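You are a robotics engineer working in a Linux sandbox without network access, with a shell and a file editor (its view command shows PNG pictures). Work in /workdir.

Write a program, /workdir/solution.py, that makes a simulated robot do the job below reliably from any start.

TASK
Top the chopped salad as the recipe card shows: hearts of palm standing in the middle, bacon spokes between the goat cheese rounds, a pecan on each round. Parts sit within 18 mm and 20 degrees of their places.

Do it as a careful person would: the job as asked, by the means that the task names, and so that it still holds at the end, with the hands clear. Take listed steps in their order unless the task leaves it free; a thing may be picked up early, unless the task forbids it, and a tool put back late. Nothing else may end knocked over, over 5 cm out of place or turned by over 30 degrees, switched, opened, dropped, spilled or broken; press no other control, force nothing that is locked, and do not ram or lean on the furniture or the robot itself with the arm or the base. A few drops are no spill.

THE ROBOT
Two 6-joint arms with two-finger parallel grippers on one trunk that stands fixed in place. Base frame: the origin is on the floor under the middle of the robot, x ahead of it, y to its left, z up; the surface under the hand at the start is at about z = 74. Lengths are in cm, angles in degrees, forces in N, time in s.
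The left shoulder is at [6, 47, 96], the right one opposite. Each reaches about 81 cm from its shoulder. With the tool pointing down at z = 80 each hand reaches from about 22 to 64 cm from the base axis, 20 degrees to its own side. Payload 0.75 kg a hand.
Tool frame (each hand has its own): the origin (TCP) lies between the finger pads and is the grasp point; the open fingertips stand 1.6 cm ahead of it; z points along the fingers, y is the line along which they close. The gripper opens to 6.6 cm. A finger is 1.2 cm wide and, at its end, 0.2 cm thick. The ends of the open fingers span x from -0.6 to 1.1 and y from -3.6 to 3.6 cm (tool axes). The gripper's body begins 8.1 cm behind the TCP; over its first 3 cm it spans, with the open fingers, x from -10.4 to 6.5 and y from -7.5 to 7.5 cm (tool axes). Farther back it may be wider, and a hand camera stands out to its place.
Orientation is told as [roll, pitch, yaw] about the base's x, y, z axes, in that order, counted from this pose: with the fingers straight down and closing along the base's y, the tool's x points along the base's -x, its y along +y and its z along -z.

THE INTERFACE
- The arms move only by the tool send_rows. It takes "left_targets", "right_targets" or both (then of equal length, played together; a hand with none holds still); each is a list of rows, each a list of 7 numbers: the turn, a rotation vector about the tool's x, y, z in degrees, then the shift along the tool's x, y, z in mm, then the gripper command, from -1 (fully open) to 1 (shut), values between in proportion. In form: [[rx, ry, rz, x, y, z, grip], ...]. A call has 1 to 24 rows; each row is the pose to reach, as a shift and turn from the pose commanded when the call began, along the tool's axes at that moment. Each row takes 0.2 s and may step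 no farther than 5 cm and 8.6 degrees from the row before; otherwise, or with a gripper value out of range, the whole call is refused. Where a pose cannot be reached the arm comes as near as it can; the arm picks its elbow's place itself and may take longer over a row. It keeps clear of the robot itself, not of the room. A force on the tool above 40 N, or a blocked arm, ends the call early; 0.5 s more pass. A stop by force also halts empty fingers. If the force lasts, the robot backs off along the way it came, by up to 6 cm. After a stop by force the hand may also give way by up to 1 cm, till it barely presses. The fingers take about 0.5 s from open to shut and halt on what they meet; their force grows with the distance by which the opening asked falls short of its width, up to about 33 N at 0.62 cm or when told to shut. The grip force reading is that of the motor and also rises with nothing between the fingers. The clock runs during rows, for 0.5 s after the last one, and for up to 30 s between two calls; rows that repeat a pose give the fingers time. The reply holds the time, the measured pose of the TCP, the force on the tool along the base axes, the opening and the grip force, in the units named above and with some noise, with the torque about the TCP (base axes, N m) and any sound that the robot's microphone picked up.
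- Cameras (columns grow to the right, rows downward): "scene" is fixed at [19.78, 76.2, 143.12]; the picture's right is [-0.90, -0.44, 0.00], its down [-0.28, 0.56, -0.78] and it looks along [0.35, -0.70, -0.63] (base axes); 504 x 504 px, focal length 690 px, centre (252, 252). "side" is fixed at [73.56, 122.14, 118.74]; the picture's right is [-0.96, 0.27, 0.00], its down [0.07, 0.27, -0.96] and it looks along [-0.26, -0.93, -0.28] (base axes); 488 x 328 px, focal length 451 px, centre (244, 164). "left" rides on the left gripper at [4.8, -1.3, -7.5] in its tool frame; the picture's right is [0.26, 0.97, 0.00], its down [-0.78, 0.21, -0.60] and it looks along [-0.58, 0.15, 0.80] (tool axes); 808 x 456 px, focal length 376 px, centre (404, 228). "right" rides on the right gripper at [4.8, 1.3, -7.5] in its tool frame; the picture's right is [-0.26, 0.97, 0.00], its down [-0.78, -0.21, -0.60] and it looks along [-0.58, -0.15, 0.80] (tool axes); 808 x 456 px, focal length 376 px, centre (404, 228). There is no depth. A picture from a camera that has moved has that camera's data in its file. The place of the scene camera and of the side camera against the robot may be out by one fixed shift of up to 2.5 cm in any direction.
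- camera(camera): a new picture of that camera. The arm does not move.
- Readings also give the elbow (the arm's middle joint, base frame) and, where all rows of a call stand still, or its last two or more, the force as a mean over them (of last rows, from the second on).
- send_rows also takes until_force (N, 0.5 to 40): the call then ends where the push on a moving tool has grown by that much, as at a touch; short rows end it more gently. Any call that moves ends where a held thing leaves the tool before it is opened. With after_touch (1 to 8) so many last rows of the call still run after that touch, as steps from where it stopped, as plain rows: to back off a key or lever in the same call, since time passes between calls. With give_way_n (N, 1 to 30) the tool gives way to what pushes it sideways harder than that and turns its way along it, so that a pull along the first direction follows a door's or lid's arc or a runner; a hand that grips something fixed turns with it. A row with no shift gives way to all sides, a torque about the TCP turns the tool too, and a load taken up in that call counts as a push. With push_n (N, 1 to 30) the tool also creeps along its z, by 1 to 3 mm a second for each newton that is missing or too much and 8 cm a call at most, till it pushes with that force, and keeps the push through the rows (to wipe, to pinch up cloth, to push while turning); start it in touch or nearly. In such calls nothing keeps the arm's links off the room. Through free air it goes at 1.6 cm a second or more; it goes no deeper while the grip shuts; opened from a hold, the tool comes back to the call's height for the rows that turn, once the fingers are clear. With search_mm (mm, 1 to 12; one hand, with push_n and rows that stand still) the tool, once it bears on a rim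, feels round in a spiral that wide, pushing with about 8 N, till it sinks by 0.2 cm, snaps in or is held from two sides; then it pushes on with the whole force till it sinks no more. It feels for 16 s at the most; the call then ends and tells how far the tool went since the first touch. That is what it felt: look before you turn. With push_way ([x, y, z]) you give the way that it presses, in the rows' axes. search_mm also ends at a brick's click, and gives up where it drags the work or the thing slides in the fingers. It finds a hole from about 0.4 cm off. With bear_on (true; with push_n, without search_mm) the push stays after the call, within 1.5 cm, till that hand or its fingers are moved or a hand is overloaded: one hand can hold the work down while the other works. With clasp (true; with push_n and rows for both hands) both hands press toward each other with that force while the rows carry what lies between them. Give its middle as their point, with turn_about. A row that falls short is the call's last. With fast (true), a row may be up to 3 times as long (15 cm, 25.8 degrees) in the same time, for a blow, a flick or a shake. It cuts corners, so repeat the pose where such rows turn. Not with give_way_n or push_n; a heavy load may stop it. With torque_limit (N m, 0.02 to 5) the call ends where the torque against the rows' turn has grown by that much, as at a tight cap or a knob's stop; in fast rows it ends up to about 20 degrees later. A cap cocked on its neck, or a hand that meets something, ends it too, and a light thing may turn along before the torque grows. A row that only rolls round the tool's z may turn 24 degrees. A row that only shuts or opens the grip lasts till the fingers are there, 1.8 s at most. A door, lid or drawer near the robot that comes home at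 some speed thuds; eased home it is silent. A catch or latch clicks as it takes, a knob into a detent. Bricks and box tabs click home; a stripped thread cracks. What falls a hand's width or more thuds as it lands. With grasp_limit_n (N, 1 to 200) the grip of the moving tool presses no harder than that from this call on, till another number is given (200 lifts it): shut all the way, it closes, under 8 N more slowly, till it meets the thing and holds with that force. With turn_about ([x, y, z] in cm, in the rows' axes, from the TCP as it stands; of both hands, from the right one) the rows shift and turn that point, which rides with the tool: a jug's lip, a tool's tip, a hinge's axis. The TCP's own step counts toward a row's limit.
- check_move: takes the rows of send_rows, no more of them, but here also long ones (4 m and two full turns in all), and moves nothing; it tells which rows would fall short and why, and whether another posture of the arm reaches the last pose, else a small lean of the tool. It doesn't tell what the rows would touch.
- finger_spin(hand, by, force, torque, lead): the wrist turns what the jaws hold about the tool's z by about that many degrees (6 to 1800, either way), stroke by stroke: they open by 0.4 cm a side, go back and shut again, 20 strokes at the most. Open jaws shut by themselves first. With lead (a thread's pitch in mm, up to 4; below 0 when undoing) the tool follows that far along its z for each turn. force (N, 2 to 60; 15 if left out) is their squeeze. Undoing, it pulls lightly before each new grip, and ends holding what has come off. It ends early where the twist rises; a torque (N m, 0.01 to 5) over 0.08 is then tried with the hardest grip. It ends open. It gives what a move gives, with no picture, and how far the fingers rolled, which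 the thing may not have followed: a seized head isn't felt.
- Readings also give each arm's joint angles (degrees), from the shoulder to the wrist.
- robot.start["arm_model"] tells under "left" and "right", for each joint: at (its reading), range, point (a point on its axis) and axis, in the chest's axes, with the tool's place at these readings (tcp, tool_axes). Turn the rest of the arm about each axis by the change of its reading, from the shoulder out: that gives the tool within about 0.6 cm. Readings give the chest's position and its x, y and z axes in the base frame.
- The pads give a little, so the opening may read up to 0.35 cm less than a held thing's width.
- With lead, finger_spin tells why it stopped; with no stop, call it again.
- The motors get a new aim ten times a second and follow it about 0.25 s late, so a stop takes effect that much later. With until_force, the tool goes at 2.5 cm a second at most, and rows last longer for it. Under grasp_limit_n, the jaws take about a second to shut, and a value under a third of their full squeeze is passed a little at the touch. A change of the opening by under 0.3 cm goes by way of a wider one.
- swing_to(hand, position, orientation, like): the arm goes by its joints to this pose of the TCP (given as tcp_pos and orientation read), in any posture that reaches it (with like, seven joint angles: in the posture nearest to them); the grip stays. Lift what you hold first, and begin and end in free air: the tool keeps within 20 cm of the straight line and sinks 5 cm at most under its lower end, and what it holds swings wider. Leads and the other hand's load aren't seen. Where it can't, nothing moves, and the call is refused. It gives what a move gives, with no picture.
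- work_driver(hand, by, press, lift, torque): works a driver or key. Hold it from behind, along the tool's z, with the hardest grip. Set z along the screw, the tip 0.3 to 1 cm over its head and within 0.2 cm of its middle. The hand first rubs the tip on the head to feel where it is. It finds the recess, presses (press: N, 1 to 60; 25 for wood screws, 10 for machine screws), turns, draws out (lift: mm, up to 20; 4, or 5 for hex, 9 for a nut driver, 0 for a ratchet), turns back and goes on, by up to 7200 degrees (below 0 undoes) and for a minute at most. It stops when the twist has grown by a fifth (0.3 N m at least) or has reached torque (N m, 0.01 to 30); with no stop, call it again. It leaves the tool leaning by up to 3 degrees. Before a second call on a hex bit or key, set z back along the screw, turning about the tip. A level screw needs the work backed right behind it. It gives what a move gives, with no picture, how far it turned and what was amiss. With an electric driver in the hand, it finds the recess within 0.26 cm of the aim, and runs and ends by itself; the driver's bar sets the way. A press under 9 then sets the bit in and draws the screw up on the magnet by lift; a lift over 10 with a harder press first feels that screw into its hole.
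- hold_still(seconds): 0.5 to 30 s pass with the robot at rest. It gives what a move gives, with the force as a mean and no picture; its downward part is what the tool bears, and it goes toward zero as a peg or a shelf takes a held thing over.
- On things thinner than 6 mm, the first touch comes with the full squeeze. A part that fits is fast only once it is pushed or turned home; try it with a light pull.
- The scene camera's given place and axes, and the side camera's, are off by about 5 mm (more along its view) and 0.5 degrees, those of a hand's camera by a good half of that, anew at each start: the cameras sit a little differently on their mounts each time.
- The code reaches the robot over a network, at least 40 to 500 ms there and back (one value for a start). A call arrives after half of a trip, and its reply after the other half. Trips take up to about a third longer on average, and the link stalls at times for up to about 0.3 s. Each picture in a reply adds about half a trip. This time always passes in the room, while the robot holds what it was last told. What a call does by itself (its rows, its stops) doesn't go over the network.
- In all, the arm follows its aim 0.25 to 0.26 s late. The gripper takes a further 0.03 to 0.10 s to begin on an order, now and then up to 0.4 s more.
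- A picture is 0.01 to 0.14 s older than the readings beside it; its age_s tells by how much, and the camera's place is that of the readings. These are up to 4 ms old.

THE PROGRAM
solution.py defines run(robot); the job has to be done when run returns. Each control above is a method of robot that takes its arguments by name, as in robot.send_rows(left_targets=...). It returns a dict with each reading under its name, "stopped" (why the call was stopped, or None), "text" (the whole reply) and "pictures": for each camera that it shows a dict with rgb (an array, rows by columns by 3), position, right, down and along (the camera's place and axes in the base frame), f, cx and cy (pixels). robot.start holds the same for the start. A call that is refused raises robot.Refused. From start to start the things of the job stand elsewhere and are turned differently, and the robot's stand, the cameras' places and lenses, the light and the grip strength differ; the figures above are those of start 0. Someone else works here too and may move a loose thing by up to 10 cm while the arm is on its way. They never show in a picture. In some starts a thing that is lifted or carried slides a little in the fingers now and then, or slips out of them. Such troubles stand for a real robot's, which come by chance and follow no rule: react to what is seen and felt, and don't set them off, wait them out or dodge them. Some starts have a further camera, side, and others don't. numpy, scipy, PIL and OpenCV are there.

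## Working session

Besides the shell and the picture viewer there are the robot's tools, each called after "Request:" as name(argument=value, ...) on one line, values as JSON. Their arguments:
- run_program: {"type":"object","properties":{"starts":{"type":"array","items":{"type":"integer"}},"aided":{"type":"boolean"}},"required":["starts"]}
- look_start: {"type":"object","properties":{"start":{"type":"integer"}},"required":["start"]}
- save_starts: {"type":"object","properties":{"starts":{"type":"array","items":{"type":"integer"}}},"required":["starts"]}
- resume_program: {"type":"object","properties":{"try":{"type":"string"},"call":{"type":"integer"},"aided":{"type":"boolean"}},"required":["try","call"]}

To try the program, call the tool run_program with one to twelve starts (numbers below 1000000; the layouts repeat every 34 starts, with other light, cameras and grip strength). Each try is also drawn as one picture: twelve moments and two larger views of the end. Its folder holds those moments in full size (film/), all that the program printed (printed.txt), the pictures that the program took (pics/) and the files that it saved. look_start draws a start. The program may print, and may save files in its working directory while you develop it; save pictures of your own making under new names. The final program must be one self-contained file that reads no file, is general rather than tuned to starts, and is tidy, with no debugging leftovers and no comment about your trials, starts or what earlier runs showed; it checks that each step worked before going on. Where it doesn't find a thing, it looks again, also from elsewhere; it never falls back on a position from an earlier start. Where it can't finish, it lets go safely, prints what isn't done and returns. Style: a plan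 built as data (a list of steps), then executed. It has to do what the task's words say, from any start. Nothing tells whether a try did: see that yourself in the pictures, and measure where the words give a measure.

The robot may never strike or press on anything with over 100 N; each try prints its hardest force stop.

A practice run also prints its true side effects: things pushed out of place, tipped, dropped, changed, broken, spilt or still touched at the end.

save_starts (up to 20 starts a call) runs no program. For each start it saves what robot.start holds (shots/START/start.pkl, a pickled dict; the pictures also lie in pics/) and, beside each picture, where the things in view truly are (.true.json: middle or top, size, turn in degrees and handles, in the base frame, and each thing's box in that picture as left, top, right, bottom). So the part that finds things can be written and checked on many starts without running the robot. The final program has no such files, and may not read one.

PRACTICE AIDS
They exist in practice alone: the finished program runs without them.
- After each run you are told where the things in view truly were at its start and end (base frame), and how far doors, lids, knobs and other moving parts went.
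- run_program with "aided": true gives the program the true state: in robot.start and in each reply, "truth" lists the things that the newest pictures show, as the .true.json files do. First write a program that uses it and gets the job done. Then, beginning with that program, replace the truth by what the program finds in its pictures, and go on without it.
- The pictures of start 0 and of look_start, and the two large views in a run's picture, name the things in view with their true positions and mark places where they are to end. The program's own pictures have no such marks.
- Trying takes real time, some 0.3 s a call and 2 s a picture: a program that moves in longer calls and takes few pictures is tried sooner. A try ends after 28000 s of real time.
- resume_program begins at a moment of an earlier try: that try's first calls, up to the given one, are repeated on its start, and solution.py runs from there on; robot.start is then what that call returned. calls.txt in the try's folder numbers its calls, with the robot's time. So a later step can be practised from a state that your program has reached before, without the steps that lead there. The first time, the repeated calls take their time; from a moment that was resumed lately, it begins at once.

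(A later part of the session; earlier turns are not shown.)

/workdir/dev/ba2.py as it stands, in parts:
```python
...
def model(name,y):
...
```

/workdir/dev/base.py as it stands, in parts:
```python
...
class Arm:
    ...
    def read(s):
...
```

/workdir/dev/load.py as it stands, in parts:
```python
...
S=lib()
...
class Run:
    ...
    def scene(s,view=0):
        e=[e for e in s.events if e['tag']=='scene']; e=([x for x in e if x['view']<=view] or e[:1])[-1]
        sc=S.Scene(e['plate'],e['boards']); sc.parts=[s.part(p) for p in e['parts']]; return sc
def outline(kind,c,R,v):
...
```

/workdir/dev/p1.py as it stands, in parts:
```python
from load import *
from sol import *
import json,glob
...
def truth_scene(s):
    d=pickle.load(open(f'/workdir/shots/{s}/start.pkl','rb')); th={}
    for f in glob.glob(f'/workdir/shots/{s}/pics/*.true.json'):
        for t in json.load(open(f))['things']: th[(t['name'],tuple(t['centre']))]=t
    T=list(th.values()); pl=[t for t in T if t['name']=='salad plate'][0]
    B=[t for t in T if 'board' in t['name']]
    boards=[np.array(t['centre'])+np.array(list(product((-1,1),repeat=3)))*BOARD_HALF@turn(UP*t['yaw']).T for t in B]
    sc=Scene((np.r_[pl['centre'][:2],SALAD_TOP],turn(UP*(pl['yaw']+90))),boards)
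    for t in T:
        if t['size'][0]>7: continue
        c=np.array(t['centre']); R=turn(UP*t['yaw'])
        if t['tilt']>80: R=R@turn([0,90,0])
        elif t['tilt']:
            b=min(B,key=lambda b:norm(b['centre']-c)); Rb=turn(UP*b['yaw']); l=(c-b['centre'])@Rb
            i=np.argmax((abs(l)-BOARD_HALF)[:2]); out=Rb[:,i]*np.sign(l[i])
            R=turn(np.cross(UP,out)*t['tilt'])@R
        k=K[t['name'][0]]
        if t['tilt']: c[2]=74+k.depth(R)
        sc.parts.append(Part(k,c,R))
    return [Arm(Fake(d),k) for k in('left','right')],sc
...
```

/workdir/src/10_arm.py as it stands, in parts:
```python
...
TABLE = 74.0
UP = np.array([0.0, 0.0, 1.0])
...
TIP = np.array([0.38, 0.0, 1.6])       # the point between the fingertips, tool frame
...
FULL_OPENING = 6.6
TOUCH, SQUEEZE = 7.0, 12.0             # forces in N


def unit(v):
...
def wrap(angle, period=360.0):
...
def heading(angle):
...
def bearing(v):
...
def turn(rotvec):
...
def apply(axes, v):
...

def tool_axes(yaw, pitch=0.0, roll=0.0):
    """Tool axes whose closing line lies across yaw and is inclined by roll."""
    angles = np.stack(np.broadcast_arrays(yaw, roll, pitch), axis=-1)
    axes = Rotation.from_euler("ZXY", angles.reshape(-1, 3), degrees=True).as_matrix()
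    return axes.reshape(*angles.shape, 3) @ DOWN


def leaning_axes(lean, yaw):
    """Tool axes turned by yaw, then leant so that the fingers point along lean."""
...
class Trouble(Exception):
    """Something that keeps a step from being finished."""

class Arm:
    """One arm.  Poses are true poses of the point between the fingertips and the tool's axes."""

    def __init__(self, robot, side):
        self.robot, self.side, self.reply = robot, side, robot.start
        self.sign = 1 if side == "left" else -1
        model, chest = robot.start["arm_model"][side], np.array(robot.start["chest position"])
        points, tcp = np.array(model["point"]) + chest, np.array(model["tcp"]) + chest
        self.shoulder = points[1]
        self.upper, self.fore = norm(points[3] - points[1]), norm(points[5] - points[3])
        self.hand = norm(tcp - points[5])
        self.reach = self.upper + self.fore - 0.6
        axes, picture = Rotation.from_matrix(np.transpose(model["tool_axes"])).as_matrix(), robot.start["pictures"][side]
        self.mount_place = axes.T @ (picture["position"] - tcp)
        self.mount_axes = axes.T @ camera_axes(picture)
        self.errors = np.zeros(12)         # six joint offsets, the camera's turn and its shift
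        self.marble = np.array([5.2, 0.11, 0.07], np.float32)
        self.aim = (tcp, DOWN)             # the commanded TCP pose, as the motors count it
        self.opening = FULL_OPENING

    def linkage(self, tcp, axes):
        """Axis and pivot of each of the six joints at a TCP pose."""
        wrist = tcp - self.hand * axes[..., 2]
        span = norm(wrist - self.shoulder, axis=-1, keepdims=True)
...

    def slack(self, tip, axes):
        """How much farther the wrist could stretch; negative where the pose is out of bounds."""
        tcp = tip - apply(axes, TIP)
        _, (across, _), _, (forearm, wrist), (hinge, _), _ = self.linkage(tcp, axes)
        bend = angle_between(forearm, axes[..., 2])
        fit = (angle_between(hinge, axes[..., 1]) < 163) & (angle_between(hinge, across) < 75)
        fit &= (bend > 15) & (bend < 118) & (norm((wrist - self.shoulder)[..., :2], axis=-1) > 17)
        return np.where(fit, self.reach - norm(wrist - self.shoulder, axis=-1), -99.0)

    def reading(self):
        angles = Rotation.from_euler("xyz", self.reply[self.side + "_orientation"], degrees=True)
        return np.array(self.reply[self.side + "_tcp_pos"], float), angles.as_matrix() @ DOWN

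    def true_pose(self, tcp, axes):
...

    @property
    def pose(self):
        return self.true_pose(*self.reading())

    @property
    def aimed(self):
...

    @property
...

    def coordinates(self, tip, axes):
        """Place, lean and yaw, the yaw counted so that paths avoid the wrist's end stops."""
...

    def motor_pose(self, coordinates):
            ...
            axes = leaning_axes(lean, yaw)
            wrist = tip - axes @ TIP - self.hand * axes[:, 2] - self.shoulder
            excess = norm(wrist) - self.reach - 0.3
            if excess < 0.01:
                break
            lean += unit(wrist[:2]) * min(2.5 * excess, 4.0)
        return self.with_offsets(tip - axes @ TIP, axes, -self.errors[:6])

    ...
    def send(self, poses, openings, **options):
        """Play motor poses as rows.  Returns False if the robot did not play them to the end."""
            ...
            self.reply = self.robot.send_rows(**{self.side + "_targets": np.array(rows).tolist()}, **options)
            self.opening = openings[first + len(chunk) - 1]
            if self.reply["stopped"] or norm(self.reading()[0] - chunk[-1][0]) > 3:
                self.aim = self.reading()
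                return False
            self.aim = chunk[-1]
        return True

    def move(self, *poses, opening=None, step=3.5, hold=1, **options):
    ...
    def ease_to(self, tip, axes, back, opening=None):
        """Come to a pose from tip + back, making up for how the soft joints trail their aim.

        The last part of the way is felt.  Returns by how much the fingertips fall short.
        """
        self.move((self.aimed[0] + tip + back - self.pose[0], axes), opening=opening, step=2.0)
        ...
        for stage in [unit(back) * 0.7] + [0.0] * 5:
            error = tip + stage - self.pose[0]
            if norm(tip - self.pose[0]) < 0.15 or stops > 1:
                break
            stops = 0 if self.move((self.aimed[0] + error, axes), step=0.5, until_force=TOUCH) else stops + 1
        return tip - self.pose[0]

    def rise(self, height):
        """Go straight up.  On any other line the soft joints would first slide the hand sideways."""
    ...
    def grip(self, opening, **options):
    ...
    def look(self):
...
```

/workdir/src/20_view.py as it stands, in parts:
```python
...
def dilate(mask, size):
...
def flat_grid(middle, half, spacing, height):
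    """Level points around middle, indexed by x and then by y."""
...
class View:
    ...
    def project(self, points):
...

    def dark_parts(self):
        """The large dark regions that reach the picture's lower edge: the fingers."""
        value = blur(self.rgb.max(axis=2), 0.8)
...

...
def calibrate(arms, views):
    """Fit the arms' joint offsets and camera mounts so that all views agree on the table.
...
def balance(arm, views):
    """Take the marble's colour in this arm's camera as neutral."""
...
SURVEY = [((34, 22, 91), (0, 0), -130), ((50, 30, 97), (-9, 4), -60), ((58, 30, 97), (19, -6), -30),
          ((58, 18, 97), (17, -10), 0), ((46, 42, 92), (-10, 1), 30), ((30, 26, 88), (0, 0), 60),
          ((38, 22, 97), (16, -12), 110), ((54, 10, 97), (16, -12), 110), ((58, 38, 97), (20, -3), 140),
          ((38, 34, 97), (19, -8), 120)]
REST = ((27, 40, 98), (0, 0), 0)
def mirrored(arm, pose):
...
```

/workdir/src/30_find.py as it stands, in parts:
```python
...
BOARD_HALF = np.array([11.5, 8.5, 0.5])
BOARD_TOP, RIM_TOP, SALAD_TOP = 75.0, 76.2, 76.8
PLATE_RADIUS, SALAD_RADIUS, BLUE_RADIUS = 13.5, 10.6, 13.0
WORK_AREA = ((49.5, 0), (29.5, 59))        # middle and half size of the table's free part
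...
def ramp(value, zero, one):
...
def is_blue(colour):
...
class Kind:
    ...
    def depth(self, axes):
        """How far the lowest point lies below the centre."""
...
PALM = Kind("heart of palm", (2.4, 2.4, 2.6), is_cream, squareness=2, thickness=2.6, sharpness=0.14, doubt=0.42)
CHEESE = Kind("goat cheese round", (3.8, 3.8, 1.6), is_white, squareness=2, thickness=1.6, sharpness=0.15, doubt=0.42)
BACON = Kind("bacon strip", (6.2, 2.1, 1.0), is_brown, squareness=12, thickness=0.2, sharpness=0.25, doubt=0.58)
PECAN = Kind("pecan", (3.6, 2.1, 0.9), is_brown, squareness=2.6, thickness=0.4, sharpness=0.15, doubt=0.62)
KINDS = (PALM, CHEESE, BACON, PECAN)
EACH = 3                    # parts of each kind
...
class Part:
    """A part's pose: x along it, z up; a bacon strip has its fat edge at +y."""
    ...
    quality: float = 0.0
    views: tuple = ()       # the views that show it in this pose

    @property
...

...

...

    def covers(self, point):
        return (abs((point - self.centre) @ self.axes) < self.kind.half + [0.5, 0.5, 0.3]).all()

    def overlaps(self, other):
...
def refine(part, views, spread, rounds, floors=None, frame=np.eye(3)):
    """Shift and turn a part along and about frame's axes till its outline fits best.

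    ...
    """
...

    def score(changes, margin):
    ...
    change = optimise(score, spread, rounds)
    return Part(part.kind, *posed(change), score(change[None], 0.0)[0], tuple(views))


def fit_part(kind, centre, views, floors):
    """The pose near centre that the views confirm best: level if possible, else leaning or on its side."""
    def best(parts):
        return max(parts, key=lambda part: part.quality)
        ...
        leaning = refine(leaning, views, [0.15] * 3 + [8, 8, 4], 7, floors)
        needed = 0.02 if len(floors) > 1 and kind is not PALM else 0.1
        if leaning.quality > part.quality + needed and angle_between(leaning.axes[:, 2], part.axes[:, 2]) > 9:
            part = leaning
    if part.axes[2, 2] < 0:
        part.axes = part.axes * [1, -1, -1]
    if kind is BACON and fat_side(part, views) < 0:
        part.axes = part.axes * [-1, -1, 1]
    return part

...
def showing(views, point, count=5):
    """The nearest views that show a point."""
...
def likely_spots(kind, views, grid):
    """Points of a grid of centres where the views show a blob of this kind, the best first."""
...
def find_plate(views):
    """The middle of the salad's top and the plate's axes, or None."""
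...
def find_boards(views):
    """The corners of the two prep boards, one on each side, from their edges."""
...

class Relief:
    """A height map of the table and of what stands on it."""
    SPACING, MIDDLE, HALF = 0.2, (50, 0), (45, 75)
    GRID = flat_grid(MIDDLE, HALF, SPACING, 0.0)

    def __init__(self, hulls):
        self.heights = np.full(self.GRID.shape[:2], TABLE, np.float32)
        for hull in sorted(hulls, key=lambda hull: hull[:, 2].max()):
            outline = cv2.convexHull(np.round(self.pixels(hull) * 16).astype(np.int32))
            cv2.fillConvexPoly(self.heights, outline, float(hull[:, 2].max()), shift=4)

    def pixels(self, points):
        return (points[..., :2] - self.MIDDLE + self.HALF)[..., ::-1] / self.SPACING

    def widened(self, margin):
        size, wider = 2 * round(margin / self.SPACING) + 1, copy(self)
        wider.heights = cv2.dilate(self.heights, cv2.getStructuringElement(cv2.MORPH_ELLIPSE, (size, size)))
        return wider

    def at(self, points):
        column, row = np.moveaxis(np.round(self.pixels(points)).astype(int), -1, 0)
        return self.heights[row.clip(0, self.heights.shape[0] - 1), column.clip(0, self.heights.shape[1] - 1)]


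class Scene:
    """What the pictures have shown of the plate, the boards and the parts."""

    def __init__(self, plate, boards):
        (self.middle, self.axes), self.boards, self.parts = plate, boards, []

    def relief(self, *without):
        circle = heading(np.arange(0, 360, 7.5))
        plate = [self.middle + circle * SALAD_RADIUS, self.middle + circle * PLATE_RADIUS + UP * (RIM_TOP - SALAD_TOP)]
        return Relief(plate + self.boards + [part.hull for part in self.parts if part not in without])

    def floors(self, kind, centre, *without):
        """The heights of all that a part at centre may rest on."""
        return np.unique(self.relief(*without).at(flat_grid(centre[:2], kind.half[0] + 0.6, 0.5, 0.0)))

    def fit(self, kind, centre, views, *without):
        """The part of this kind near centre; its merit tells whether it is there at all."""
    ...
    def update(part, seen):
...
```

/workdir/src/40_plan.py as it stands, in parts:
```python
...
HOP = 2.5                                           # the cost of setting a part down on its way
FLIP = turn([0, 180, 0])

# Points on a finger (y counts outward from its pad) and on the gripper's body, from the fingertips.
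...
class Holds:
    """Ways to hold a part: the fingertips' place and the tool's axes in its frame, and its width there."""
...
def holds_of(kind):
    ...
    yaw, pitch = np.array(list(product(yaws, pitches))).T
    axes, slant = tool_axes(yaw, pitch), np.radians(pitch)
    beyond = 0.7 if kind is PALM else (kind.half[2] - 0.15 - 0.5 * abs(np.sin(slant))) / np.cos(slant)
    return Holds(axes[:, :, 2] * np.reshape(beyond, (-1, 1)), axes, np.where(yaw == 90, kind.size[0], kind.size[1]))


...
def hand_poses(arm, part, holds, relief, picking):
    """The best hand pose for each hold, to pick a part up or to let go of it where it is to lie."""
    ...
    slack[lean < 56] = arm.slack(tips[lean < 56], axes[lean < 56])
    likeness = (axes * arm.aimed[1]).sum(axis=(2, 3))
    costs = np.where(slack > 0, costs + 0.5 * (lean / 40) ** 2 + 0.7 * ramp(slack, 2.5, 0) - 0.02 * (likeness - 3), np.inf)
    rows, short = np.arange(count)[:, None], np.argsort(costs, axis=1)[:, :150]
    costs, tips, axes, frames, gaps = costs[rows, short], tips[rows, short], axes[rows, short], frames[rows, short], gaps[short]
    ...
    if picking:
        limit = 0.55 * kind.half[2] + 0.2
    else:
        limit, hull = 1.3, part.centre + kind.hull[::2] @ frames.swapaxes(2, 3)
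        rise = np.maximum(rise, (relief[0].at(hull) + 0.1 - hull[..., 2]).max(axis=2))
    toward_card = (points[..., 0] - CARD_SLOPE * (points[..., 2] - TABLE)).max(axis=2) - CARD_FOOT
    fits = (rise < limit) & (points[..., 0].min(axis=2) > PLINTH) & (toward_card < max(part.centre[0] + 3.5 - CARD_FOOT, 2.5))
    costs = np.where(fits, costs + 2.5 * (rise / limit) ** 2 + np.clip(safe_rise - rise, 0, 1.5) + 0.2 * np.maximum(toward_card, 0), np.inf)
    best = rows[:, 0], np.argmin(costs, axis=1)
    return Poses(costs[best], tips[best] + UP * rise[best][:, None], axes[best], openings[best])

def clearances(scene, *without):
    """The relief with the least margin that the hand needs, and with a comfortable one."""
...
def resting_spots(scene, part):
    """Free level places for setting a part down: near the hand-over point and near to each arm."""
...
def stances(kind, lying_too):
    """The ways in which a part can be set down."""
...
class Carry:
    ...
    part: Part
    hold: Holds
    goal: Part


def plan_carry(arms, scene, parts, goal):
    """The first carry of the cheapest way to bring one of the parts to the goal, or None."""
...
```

View /tmp/a.png

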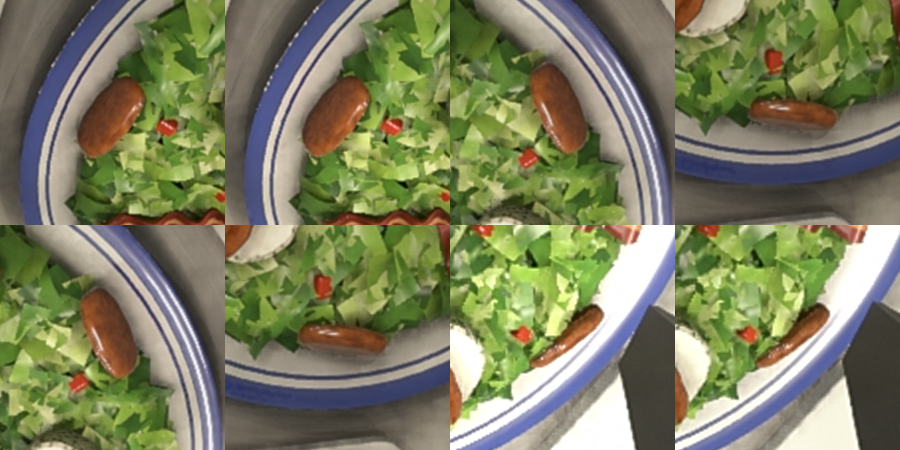

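```bash
cd /workdir; cp -r src src_013; python3 - <<'E'
import re
def sub(path, old, new, count=1):
    s=open(path).read()
    assert s.count(old)>=1, (path, old[:60])
    assert count!=1 or s.count(old)==1, ('multi', path, old[:60])
    open(path,'w').write(s.replace(old,new))
A='src/10_arm.py'
sub(A,'''TOUCH, SQUEEZE = 7.0, 12.0             # forces in N
''','''TOUCH, JAM, SQUEEZE = 7.5, 18.0, 12.0  # forces in N
STIFFNESS = 30.0                       # N for each cm by which the aim lies beyond an obstacle
TRUNK = 16.0                           # the wrist has to stay ahead of this x
''')
sub(A,'''class Arm:
''','''class Slip(Exception):
    """A held part has left the fingers."""


class Arm:
''')
sub(A,'''        self.reach = self.upper + self.fore - 0.6
''','''        self.lowest = np.arcsin((points[3] - points[1])[2] / self.upper) - np.radians(model["range"][1][1] - model["at"][1])
''')
sub(A,'''        self.opening = FULL_OPENING

''','''        self.opening = FULL_OPENING
        self.load = 0.0                    # the width of the part in the fingers
        self.setbacks = []                 # poses at which a pick or a release went wrong

''')
sub(A,'''    def slack(self, tip, axes):
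        """How much farther the wrist could stretch; negative where the pose is out of bounds."""
        tcp = tip - apply(axes, TIP)
''','''    def leeway(self, wrist):
        """How much farther the wrist could stretch, given how low the upper arm can go."""
        level, height = norm((wrist - self.shoulder)[..., :2], axis=-1), (wrist - self.shoulder)[..., 2]
        slope = np.maximum(np.arctan2(height, level), self.lowest)
        return self.fore - 0.6 - np.hypot(level - self.upper * np.cos(slope), height - self.upper * np.sin(slope))

    def slack(self, tip, axes):
        """The wrist's leeway at a pose; negative where the pose is out of bounds."""
        tcp = tip - apply(axes, TIP)
''')
sub(A,'''        fit &= (bend > 15) & (bend < 118) & (norm((wrist - self.shoulder)[..., :2], axis=-1) > 17)
        return np.where(fit, self.reach - norm(wrist - self.shoulder, axis=-1), -99.0)
''','''        fit &= (bend > 15) & (bend < 118) & (norm((wrist - self.shoulder)[..., :2], axis=-1) > 17) & (wrist[..., 0] > TRUNK)
        return np.where(fit, self.leeway(wrist), -99.0)
''')
sub(A,'''    def coordinates(self''','''    @property
    def support(self):
        return self.reply[self.side + "_contact_force"][2]

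    def coordinates(self''')
sub(A,'''            wrist = tip - axes @ TIP - self.hand * axes[:, 2] - self.shoulder
            excess = norm(wrist) - self.reach - 0.3
            if excess < 0.01:
                break
            lean += unit(wrist[:2]) * min(2.5 * excess, 4.0)
''','''            wrist = tip - axes @ TIP - self.hand * axes[:, 2]
            excess = -self.leeway(wrist) - 0.3
            if excess < 0.01:
                break
            lean += unit((wrist - self.shoulder)[:2]) * min(2.5 * excess, 4.0)
''')
sub(A,'''            if self.reply["stopped"] or norm(self.reading()[0] - chunk[-1][0]) > 3:
                self.aim = self.reading()
                return False
            self.aim = chunk[-1]
        return True
''','''            played = not self.reply["stopped"] and norm(self.reading()[0] - chunk[-1][0]) < 3
            self.aim = chunk[-1] if played else self.reading()
            if self.width < self.load - 0.5 and not self.take_hold():
                raise Slip
            if not played:
                return False
        return True
''')
sub(A,'''        The last part of the way is felt.  Returns by how much the fingertips fall short.
''','''        The last part of the way is felt, and it ends where the hand comes to bear on something.
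''')
sub(A,'''            error = tip + stage - self.pose[0]
            if norm(tip - self.pose[0]) < 0.15 or stops > 1:
                break
            stops = 0 if self.move((self.aimed[0] + error, axes), step=0.5, until_force=TOUCH) else stops + 1
        return tip - self.pose[0]
''','''            if norm(tip - self.pose[0]) < 0.15 or self.support > TOUCH or stops > 1:
                break
            played = self.move((self.aimed[0] + tip + stage - self.pose[0], axes), step=0.5, until_force=JAM)
            stops = 0 if played else stops + 1
''')
sub(A,'''        self.opening = opening
        return self.send([self.aim] * 4, [opening] * 4, **options)
''','''        """Move the fingers, easing off whatever the hand bears on."""
        eased = (self.aim[0] + UP * max(self.support - TOUCH / 2, 0) / STIFFNESS, self.aim[1])
        self.load = 0.0
        self.send([eased] * 4, [opening] * 4, **options)

    def take_hold(self):
        """Shut the fingers.  Returns whether there is something between them."""
        self.grip(0.0, grasp_limit_n=SQUEEZE)
        self.load = self.width if self.width > 0.5 else 0.0
        return self.load > 0
''')

V='src/20_view.py'
sub(V,'''    def dark_parts(self):
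''','''    def hiding(self, hulls):
        """This view with the given bodies counted as out of view."""
        view, hidden = copy(self), np.zeros(self.rgb.shape[:2], np.uint8)
        for hull in hulls:
            if self.depth(hull).min() > 1:
                cv2.fillConvexPoly(hidden, cv2.convexHull(self.project(hull).astype(np.int32)), 1)
        view.masked = self.masked.copy()
        view.masked[dilate(hidden, 3), 3] = 0
        return view

    def dark_parts(self):
''')

F='src/30_find.py'
sub(F,'''BOARD_TOP, RIM_TOP, SALAD_TOP = 75.0, 76.2, 76.8
PLATE_RADIUS, SALAD_RADIUS, BLUE_RADIUS = 13.5, 10.6, 13.0''','''BOARD_TOP, RIM_FOOT, RIM_TOP, SALAD_TOP = 75.0, 75.2, 76.2, 76.8
PLATE_RADIUS, SALAD_RADIUS, BLUE_RADIUS = 13.5, 10.1, 13.0''')
sub(F,'''    views: tuple = ()       # the views that show it in this pose
''','''    studied: bool = False   # whether it was looked at closely from three sides
''')
sub(F,'''    @property
    def seen_closely(self):
        return sum(norm(view.place - self.centre) < 27 for view in self.views) > 1
''','''    @property
    def clear(self):
        return self.quality > self.kind.doubt + 0.12
''')
sub(F,"score(change[None], 0.0)[0], tuple(views))","score(change[None], 0.0)[0], part.studied)")
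sub(F,'''def fit_part(kind, centre, views, floors):
    """The pose near centre that the views confirm best: level if possible, else leaning or on its side."""
''','''def propped(part, relief):
    """Whether something under a part is high enough to hold it aslant."""
    heights, ground = part.hull[:, 2], relief.widened(0.4).at(part.hull)
    return ((ground > heights.min() + 0.3) & (abs(heights - ground) < 0.5)).any()


def fit_part(kind, centre, views, relief):
    """The pose near centre that the views confirm best: level if possible, else leaning or on its side."""
    floors = np.unique(relief.at(flat_grid(centre[:2], kind.half[0] + 0.6, 0.5, 0.0)).round(1))

''')
sub(F,'''        needed = 0.02 if len(floors) > 1 and kind is not PALM else 0.1
''','''        needed = 0.02 if kind is not PALM and propped(leaning, relief) else 0.12
''')
sub(F,'''    if part.axes[2, 2] < 0:
        part.axes = part.axes * [1, -1, -1]
''','''    if part.axes[2, 2] < 0:
        part.axes = part.axes * [1, -1, -1]
    if kind is not PALM and part.tilt > 45:
        part.quality -= 0.12
''')
s=open(F).read()
i=s.index('class Relief:')
s=s[:i]+'''class Relief:
    """A height map of the table, the plate and the bodies that lie about."""
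    SPACING, MIDDLE, HALF = 0.2, (50, 0), (45, 75)
    GRID = flat_grid(MIDDLE, HALF, SPACING, 0.0)

    def __init__(self, plate, hulls):
        self.heights = np.full(self.GRID.shape[:2], TABLE, np.float32)
        for hull in sorted(hulls, key=lambda hull: hull[:, 2].max()):
            outline = cv2.convexHull(np.round(self.pixels(hull) * 16).astype(np.int32))
            cv2.fillConvexPoly(self.heights, outline, float(hull[:, 2].max()), shift=4)
        radius = np.hypot(self.GRID[..., 0] - plate[0], self.GRID[..., 1] - plate[1])
        dish = np.interp(radius, [SALAD_RADIUS, PLATE_RADIUS], [RIM_FOOT, RIM_TOP], left=SALAD_TOP, right=TABLE)
        self.heights = np.maximum(self.heights, dish.astype(np.float32))

    def pixels(self, points):
        return (points[..., :2] - self.MIDDLE + self.HALF)[..., ::-1] / self.SPACING

    def widened(self, margin):
        size, wider = 2 * round(margin / self.SPACING) + 1, copy(self)
        wider.heights = cv2.dilate(self.heights, cv2.getStructuringElement(cv2.MORPH_ELLIPSE, (size, size)))
        return wider

    def at(self, points):
        column, row = np.moveaxis(np.round(self.pixels(points)).astype(int), -1, 0)
        return self.heights[row.clip(0, self.heights.shape[0] - 1), column.clip(0, self.heights.shape[1] - 1)]


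class Scene:
    """What the pictures have shown of the plate, the boards and the parts."""

    def __init__(self, middle, axes):
        self.middle, self.axes, self.boards, self.parts = middle, axes, [], []

    def of(self, kind):
        return [part for part in self.parts if part.kind is kind]

    def lacks(self, kind):
        return len(self.of(kind)) < EACH

    def has_room(self, new):
        return self.lacks(new.kind) and not any(new.overlaps(part) for part in self.parts)

    def on_plate(self, part):
        return norm((part.centre - self.middle)[:2]) < PLATE_RADIUS

    def relief(self, *without):
        return Relief(self.middle, self.boards + [part.hull for part in self.parts if part not in without])

    def lies_plainly(self, part):
        """Whether a part lies level on the table or a board, with no edge under or right beside it."""
        level = abs(wrap(part.tilt, 90)) < 9 and np.ptp(self.relief(part).widened(0.4).at(part.hull)) < 0.3
        return level and not self.on_plate(part)

    def plate_has_moved(self, views):
        rim = heading(np.arange(0, 360, 3.0))[:, None] * (BLUE_RADIUS + np.array([[-0.4], [0], [0.4]]))
        blue = []
        for view in views:
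            colours, clear = view.colours(self.middle + rim + UP * (RIM_TOP - SALAD_TOP))
            lit = clear & ((colours[..., 0] > -1.1) | (is_blue(colours) > 0.5))
            blue += list(is_blue(colours).max(axis=1)[lit.all(axis=1)])
        return len(blue) > 15 and np.mean(blue) < 0.4

    def unblocked(self, views, centre, *without):
        """The views, less what the parts that stand higher than centre cover in them."""
        hulls = [part.hull for part in self.parts if part not in without and norm(part.centre - centre) < 9]
        return [view.hiding([hull for hull in hulls if hull[:, 2].max() > centre[2] + 0.3]) for view in views]

    def fit(self, kind, centre, views, *without):
        """The part of this kind near centre; its merit tells whether it is there at all."""
        return fit_part(kind, centre, self.unblocked(showing(views, centre), centre, *without), self.relief(*without))

    def candidates(self, kinds, views, fits=(), area=WORK_AREA, tries=7):
        """The given fits and new ones to what the views show besides the known parts, the best first."""
        grid, fits, kept = flat_grid(*area, 0.4, 0.0), list(fits), []
        grid[..., 2] = np.maximum(self.relief().at(grid), (TABLE + BOARD_TOP) / 2)

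        def explained(kind, spot):
            return any(part.kind.colour is kind.colour and part.covers(np.r_[spot[:2], part.centre[2]])
                       for part in self.parts + [fit for fit in fits if fit.quality > 0.85])

        for kind in kinds:
            spots = (spot for spot in likely_spots(kind, views, grid + UP * kind.half[2])
                     if (abs(spot[:2] - WORK_AREA[0]) < WORK_AREA[1]).all() and showing(views, spot) and not explained(kind, spot))
            for spot in islice(spots, tries):
                fits.append(self.fit(kind, spot, views))
        for fit in sorted(fits, key=lambda part: -part.merit):
            if not any(fit.overlaps(part) for part in kept):
                kept.append(fit)
        return kept
'''
s=s.replace('''    def covers(self, point):''','''    def becomes(self, other):
        self.centre, self.axes, self.quality, self.studied = other.centre, other.axes, other.quality, other.studied

    def covers(self, point):''')
open(F,'w').write(s)

P='src/40_plan.py'
sub(P,'''    axes, slant = tool_axes(yaw, pitch), np.radians(pitch)
    beyond = 0.7 if kind is PALM else (kind.half[2] - 0.15 - 0.5 * abs(np.sin(slant))) / np.cos(slant)
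    return Holds(axes[:, :, 2] * np.reshape(beyond, (-1, 1)), axes, np.where(yaw == 90, kind.size[0], kind.size[1]))
''','''    axes = tool_axes(yaw, pitch)
    if kind is PALM:
        tips = 0.7 * axes[:, :, 2]
    else:       # the fingertips' lower corner lies under the part's middle, just clear of the floor
        tips = axes[:, :, 2] * [0.55, 0.55, 0] - UP * (kind.half[2] - 0.15 - 0.5 * abs(np.sin(np.radians(pitch))))[:, None]
    return Holds(tips, axes, np.where(yaw == 90, kind.size[0], kind.size[1]))
''')
sub(P,'''    likeness = (axes * arm.aimed[1]).sum(axis=(2, 3))
    costs = np.where(slack > 0, costs + 0.5 * (lean / 40) ** 2 + 0.7 * ramp(slack, 2.5, 0) - 0.02 * (likeness - 3), np.inf)
''','''    hover = tips + apply(axes, HOVER - [0, 0, arm.hand + TIP[2]])
    costs = costs + 0.5 * (lean / 40) ** 2 + 0.7 * ramp(slack, 2.5, 0) + ramp(slack, 1, 0) + 0.02 * unlikeness(axes, arm.aimed[1])
    for tip, failed in arm.setbacks:
        costs += 1.5 * np.exp(-(norm(tips - tip, axis=2) / 4) ** 2 - unlikeness(axes, failed) / 0.15)
    costs = np.where((slack > 0) & (hover[..., 0] > TRUNK), costs, np.inf)
''')
sub(P,'''        limit = 0.55 * kind.half[2] + 0.2
    else:
        limit, hull = 1.3, part.centre + kind.hull[::2] @ frames.swapaxes(2, 3)
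''','''        limit, daring = 0.55 * kind.half[2] + 0.2, 2.5
    else:
        limit, daring, hull = 1.3, 1.0, part.centre + kind.hull[::2] @ frames.swapaxes(2, 3)
''')
sub(P,"fits = (rise < limit) &","fits = (rise < daring * limit) &")
sub(P,"tips[best] + UP * rise[best][:, None]","tips[best] + UP * np.minimum(rise[best], limit)[:, None]")
sub(P,'''FLIP = turn([0, 180, 0])
''','''HOVER = np.array([2.0, 0.0, -6.5])                  # from this near a part, in tool axes, the camera has the last look at it
FLIP = turn([0, 180, 0])
''')
sub(A,'''def tool_axes(yaw''','''def unlikeness(axes, others):
    """About the square of the angle between two sets of axes, in radians."""
    return 3 - (axes * others).sum(axis=(-2, -1))


def tool_axes(yaw''')
E
cat > src/50_job.py <<'E'
# ---------------------------------------------------------------- the job

@dataclass
class Step:
    """A ring of parts on the salad, each pointing outward; angles count in the plate's frame."""
    kind: Kind
    radius: float
    angles: tuple
    base: Kind = None


PLAN = [Step(PALM, 2.1, (0, 120, 240)),
        Step(BACON, 6.7, (60, 180, 300)),
        Step(CHEESE, 6.7, (0, 120, 240)),
        Step(PECAN, 6.7, (0, 120, 240), base=CHEESE)]

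NEAR_ENOUGH, STRAIGHT_ENOUGH = 1.1, 12.0    # well inside the 18 mm and 20 degrees allowed
TRAVEL_HEIGHT = 84.5
OVERLOOK = np.array([7.0, 0.0, -13.0])      # from this near a point, in tool axes, the camera sees all around it
MOVES_PER_STEP, SURVEYS = 24, 6


def sits_at(part, place):
    askew = wrap(bearing(part.axes[:, 0]) - bearing(place.axes[:, 0]), 360 if part.kind is BACON else 180)
    return (norm(part.centre - place.centre) < NEAR_ENOUGH and part.tilt < STRAIGHT_ENOUGH + 5
            and (part.kind.round or abs(askew) < STRAIGHT_ENOUGH))


class Cook:
    def __init__(self, robot):
        self.arms = [Arm(robot, side) for side in ("left", "right")]
        self.scene, self.surveys, self.calibrated = None, 0, False

    # -- getting about

    def travel(self, arm, pose):
        """Go to a pose with the other arm out of the way, and with open fingers unless they hold a part."""
        for other in self.arms:
            if other is not arm and norm(other.aimed[0] - mirrored(other, REST)[0]) > 5:
                self.park(other)
        return self.go(arm, pose)

    def park(self, arm):
        if not self.go(arm, mirrored(arm, REST)):
            raise Trouble(f"the {arm.side} arm does not get out of the way")

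    @staticmethod
    def go(arm, pose):
        """Go to a pose over the tops of all things.  Returns whether the hand got there."""
        for height in (TRAVEL_HEIGHT, TRAVEL_HEIGHT + 4):
            raised = [(np.r_[tip[:2], max(tip[2], height)], axes) for tip, axes in (arm.aimed, pose)]
            if arm.move(*raised, pose, opening=0.0 if arm.load else FULL_OPENING):
                return True
        return False

    # -- looking

    def look_around(self, point, arm=None, sides=3):
        """Views of a point from up to three sides, the handiest first."""
        arm = arm or min(self.arms, key=lambda arm: norm(point - arm.shoulder) + 0.1 * norm(point - arm.aimed[0]))
        outward, views = point - arm.shoulder, []
        yaws = bearing(outward) + np.array([-115, 0, 115])
        for yaw in (yaws if arm.coordinates(*arm.aimed)[5] < yaws[1] else yaws[::-1])[:sides]:
            leans = [leaning_axes(unit(outward[:2]) * lean, yaw) for lean in range(0, 46, 3)]
            poses = [(np.clip(point + axes @ OVERLOOK, [26, -60, TRAVEL_HEIGHT], [68, 60, 110]), axes) for axes in leans]
            self.travel(arm, max(poses, key=lambda pose: min(arm.slack(*pose), 3)))
            views.append(arm.look())
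        return views

    def study(self, part, views):
        seen = self.scene.fit(part.kind, part.centre, views)
        seen.studied = True
        return seen

    def adopt(self, candidates, looks):
        """Take clear candidates into the scene, and unclear ones if a close look bears them out."""
        for part in filter(self.scene.has_room, candidates):
            if not part.clear and not part.studied and looks > 0:
                part, looks = self.study(part, self.look_around(part.centre)), looks - 1
            if (part.clear or part.studied and part.merit > 0) and self.scene.has_room(part):
                self.scene.parts.append(part)

    def survey(self):
        """Look all over the table for what is missing.  Each further survey looks from other places."""
        views = []
        while self.surveys < SURVEYS:
            shift, spin = heading(self.surveys * 130.0) * min(self.surveys, 1) * 3 * [0.5, 1, 0], self.surveys % 2 * 15
            self.surveys += 1
            for arm, (tip, lean, yaw) in product(self.arms, SURVEY):
                self.travel(arm, mirrored(arm, (tip + shift, lean, yaw - spin)))
                views.append(arm.look())
            if not self.calibrated:
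                self.calibrated = calibrate(self.arms, views) < 0.15
                for arm in self.arms:
                    balance(arm, views)
            if self.calibrated and (not self.scene or self.scene.plate_has_moved(views)):
                plate = find_plate(views)
                self.scene = plate and Scene(*plate)
            if self.scene and self.find_parts(views):
                return
            views = views[-2 * len(SURVEY):]
        raise Trouble("not everything was found")

    def find_parts(self, views):
        """Add the missing parts to the scene.  Returns whether all are known then."""
        scene, again = self.scene, self.surveys > 1
        scene.boards = find_boards(views)
        if again:
            views = views + self.look_around(scene.middle)
        for group in ((PALM, CHEESE), (BACON, PECAN)):
            kinds = list(filter(scene.lacks, group))
            places = [place for step in PLAN if again and step.kind in kinds for place in self.open_places(step)]
            self.adopt(scene.candidates(kinds, views, [scene.fit(place.kind, place.centre, views) for place in places]), looks=3)
        return not any(map(scene.lacks, KINDS))

    def find_again(self, part):
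        """Look for a part where it was thought to be, then around there, then all over the table."""
        scene, views = self.scene, self.look_around(part.centre)
        scene.parts.remove(part)
        seen = self.study(part, views)
        self.adopt([seen] if seen.clear else scene.candidates([part.kind], views, [seen], (part.centre[:2], 14), tries=4), looks=1)
        if scene.lacks(part.kind):
            self.survey()

    def confirm(self, part, view):
        """The part as this view shows it, if that agrees with what is known of it; else None."""
        seen = refine(part, self.scene.unblocked([view], part.centre, part), [0.4, 0.4, 0.1, 0, 0, 5], 8)
        shift = seen.centre - part.centre
        unmoved = norm(shift) < 0.5 and (seen.clear or part.studied and seen.quality > 0.75 * part.kind.doubt)
        if not unmoved and (seen.merit < 0 or seen.quality < self.scene.fit(part.kind, part.centre, [view], part).quality - 0.08):
            return None
        # In a slanting view, part of the shift is more likely an error in the camera's height.
        ray, weights = unit(seen.centre - view.place), np.array([1, 1, 2.5])
        seen.centre[:2] -= ray[:2] * (ray @ (weights * shift)) / (ray @ (weights * ray))
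        return seen

    def review(self):
        """Look the plate over from three sides and take note of how each part on it sits."""
        scene, views = self.scene, self.look_around(self.scene.middle)
        if scene.plate_has_moved(views):
            return self.survey()
        for part in list(filter(scene.on_plate, scene.parts)):
            seen = scene.fit(part.kind, part.centre, views, part)
            if seen.merit > 0:
                part.becomes(seen)
            elif part in self.scene.parts:
                self.find_again(part)

    # -- handling

    def pick(self, carry):
        """Take the part up.  Returns whether that worked."""
        arm, part = carry.arm, carry.part
        relief = clearances(self.scene, part)
        grasp = hand_poses(arm, part, carry.hold, relief, True)
        hover = (part.centre + grasp.axes[0] @ HOVER, grasp.axes[0])
        seen = self.travel(arm, hover) and self.confirm(part, arm.look())
        if seen:
            part.becomes(seen)
            grasp = hand_poses(arm, part, carry.hold, relief, True)
        tip, axes = carry.grasp = grasp.tips[0], grasp.axes[0]
        if not seen or not np.isfinite(grasp.costs[0]):
            return False
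        if unlikeness(axes, hover[1]) > 0.12 and not self.go(arm, (part.centre + axes @ HOVER, axes)):
            return False
        low = tip - UP * (0.3 if part.kind.half[2] < 0.6 else 0.0)     # thin parts are taken right off the floor
        arm.ease_to(low, axes, axes[:, 2] * (part.hull[:, 2].max() + 0.9 - low[2]) / axes[2, 2], grasp.openings[0])
        if norm(tip - arm.pose[0]) < 0.4 + 0.4 * part.kind.half[2] and arm.take_hold() and abs(arm.width - carry.hold.widths[0]) < 0.6:
            return True
        self.withdraw(arm, max(grasp.openings[0], min(arm.load + 0.9, FULL_OPENING)))
        return False

    @staticmethod
    def withdraw(arm, opening):
        arm.grip(opening)
        arm.rise(6)

    @staticmethod
    def hold_seen(kind, hold, view):
        """How the part really lies between the fingers."""
        axes = view.tool @ hold.axes[0].T
        part = refine(Part(kind, view.tip - axes @ hold.tips[0], axes), [view], [0.5, 0.12, 0.4, 0, 0, 3], 8, frame=view.tool)
        swung = refine(part, [view], [0.3, 0.1, 0.3, 3, 15, 3], 8, frame=view.tool)
        if swung.quality > part.quality + 0.15:
            part = swung
        if part.merit < 0:
            return hold
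        return Holds(((view.tip - part.centre) @ part.axes)[None], (part.axes.T @ view.tool)[None], np.array([view.width]))

    def place(self, carry):
        """Carry the held part to its goal and let go of it there.  Returns whether it is seen to sit there."""
        arm, part, goal, scene = carry.arm, carry.part, carry.goal, self.scene
        relief = clearances(scene, part)
        release = hand_poses(arm, goal, carry.hold, relief, False)
        arm.rise(4.5)
        arrived = self.go(arm, (np.r_[release.tips[0][:2], TRAVEL_HEIGHT], release.axes[0]))
        view = arm.look()
        hold = self.hold_seen(part.kind, carry.hold, view)
        moved = scene.on_plate(goal) and scene.plate_has_moved([view]) and scene.plate_has_moved(self.look_around(scene.middle, arm, 2))
        release = hand_poses(arm, goal, hold, relief, False)
        if moved or not arrived or not np.isfinite(release.costs[0]):
            arm.setbacks.append((release.tips[0], release.axes[0]))
            goal, release = self.way_out(arm, part, hold, relief, moved)
        tip, axes = release.tips[0], release.axes[0]
        if norm((tip - arm.aimed[0])[:2]) > 2 or unlikeness(axes, arm.aimed[1]) > 0.07:
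            if not self.go(arm, (np.r_[tip[:2], TRAVEL_HEIGHT], axes)):
                raise Trouble(f"the {arm.side} arm does not get to where the {part.kind.name} is to go")
        arm.ease_to(tip, axes, 2.5 * UP)
        self.withdraw(arm, release.openings[0])
        part.becomes(goal)
        if moved:
            self.survey()
            return True
        seen = self.confirm(part, *self.look_around(part.centre, arm, 1))
        if seen and sits_at(seen, goal):
            part.becomes(seen)
            return True
        arm.setbacks.append((tip, axes))
        return False

    def way_out(self, arm, part, hold, relief, back):
        """Somewhere else to set down a held part that can't go to its goal."""
        spots = [part.centre - UP * part.kind.depth(part.axes)] if back else resting_spots(self.scene, part)
        rests = [Part(part.kind, spot + UP * part.kind.depth(axes), axes) for spot in spots for axes in stances(part.kind, True)]
        options = [(rest, hand_poses(arm, rest, hold, relief, False)) for rest in rests + [copy(part)]]
        rest, release = min(options, key=lambda option: option[1].costs[0])
        if not np.isfinite(release.costs[0]):
            raise Trouble(f"there is no way to set the {part.kind.name} down")
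        return rest, release

    def bring(self, carry):
        """One pick and place.  Where any of it goes wrong, the part is looked for anew."""
        arm, part = carry.arm, carry.part
        try:
            if not self.pick(carry):
                arm.setbacks.append(carry.grasp)
            elif self.place(carry):
                return
        except Slip:
            arm.setbacks.append(carry.grasp)
            under = arm.pose[0] * [1, 1, 0]
            part.centre = under + UP * (self.scene.relief(part).at(under) + part.kind.half[2])
        self.find_again(part)

    def let_go(self):
        """Set down whatever is still held and take both hands away."""
        for arm in self.arms:
            if arm.load:
                (tip, axes), arm.load = arm.aimed, 0.0
                arm.move((np.r_[tip[:2], TABLE], axes), step=0.5, until_force=TOUCH)
                self.withdraw(arm, min(arm.width + 1.8, FULL_OPENING))
        for arm in self.arms:
            self.park(arm)

    # -- the recipe

    def places(self, step):
        """The step's places, those first that are hardest to reach."""
        scene, places = self.scene, []
        for angle in step.angles:
            centre = scene.middle + scene.axes @ heading(angle) * step.radius + UP * step.kind.half[2]
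            if step.base:
                base = min(scene.of(step.base), key=lambda part: norm(part.centre - centre), default=None)
                if base and norm((base.centre - centre)[:2]) < 2 * NEAR_ENOUGH:
                    centre[:2] = (centre[:2] + base.centre[:2]) / 2
                centre[2] += step.base.size[2]
            places.append(Part(step.kind, centre, scene.axes @ turn(UP * angle)))
        return sorted(places, key=lambda place: -min(norm(place.centre - arm.shoulder) for arm in self.arms))

    def open_places(self, step):
        return [place for place in self.places(step) if not any(sits_at(part, place) for part in self.scene.of(step.kind))]

    def serve(self, step):
        """Bring one loose part to an open place, or nearer to it."""
        scene = self.scene
        loose = [part for part in scene.of(step.kind) if not any(sits_at(part, place) for place in self.places(step))]
        carry = next(filter(None, (plan_carry(self.arms, scene, loose, place) for place in self.open_places(step))), None)
        unsure = [part for part in ([carry.part] if carry else loose) if not part.studied and not (carry and scene.lies_plainly(part))]
        if unsure:
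            self.find_again(unsure[0])
        elif carry:
            self.bring(carry)
        else:
            scene.parts = [part for part in scene.parts if part not in loose]
            self.survey()

    def complete(self, steps):
        """Work till a look over the plate shows all of these steps done."""
        reviewed = False
        for _ in range(MOVES_PER_STEP):
            step = next((step for step in steps if self.open_places(step)), None)
            if step:
                self.serve(step)
            elif reviewed:
                return
            else:
                self.review()
            reviewed = not step
        raise Trouble("the parts would not stay in their places")


def run(robot):
    cook = Cook(robot)
    try:
        cook.survey()
        for done in range(len(PLAN)):
            cook.complete(PLAN[:done + 1])
        print("The salad is topped.")
    except (Trouble, robot.Refused) as trouble:
        missing = [(len(cook.open_places(step)) if cook.scene else EACH, step.kind.name) for step in PLAN]
        print(f"Not finished: {trouble}. Not in place:", ", ".join(f"{count} x {name}" for count, name in missing if count))
    try:
        cook.let_go()
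    except (Trouble, robot.Refused) as trouble:
        print(f"The hands are not clear: {trouble}.")
E
python3 - <<'E'
import re
p='/workdir/src/40_plan.py'; s=open(p).read()
s=s.replace('''    hold: Holds
    goal: Part
''','''    hold: Holds
    goal: Part
    grasp: tuple = None     # the hand's pose at the pick, once that is settled
''')
open(p,'w').write(s)
p='/workdir/dev/load.py'; s=open(p).read()
s=s.replace("sc=S.Scene(e['plate'],e['boards']);","sc=S.Scene(*e['plate']); sc.boards=e['boards'];")
open(p,'w').write(s)
p='/workdir/dev/p1.py'; s=open(p).read()
s=s.replace("from sol import *","globals().update({k:v for k,v in S.__dict__.items() if not k.startswith('__')})")
s=s.replace("sc=Scene((np.r_[pl['centre'][:2],SALAD_TOP],turn(UP*(pl['yaw']+90))),boards)","sc=Scene(np.r_[pl['centre'][:2],SALAD_TOP],turn(UP*(pl['yaw']+90))); sc.boards=boards")
open(p,'w').write(s)
E
cd dev; (OMP_NUM_THREADS=1 python3 p1.py "range(0,17)" > /tmp/p1a.txt 2>&1 &  OMP_NUM_THREADS=1 python3 p1.py "range(17,34)" > /tmp/p1b.txt 2>&1; wait); cat /tmp/p1a.txt /tmp/p1b.txt
```

```text
Still running in the background as job /tmp/bash_jobs.1000/c5b22b17befb (pid 2000).
```

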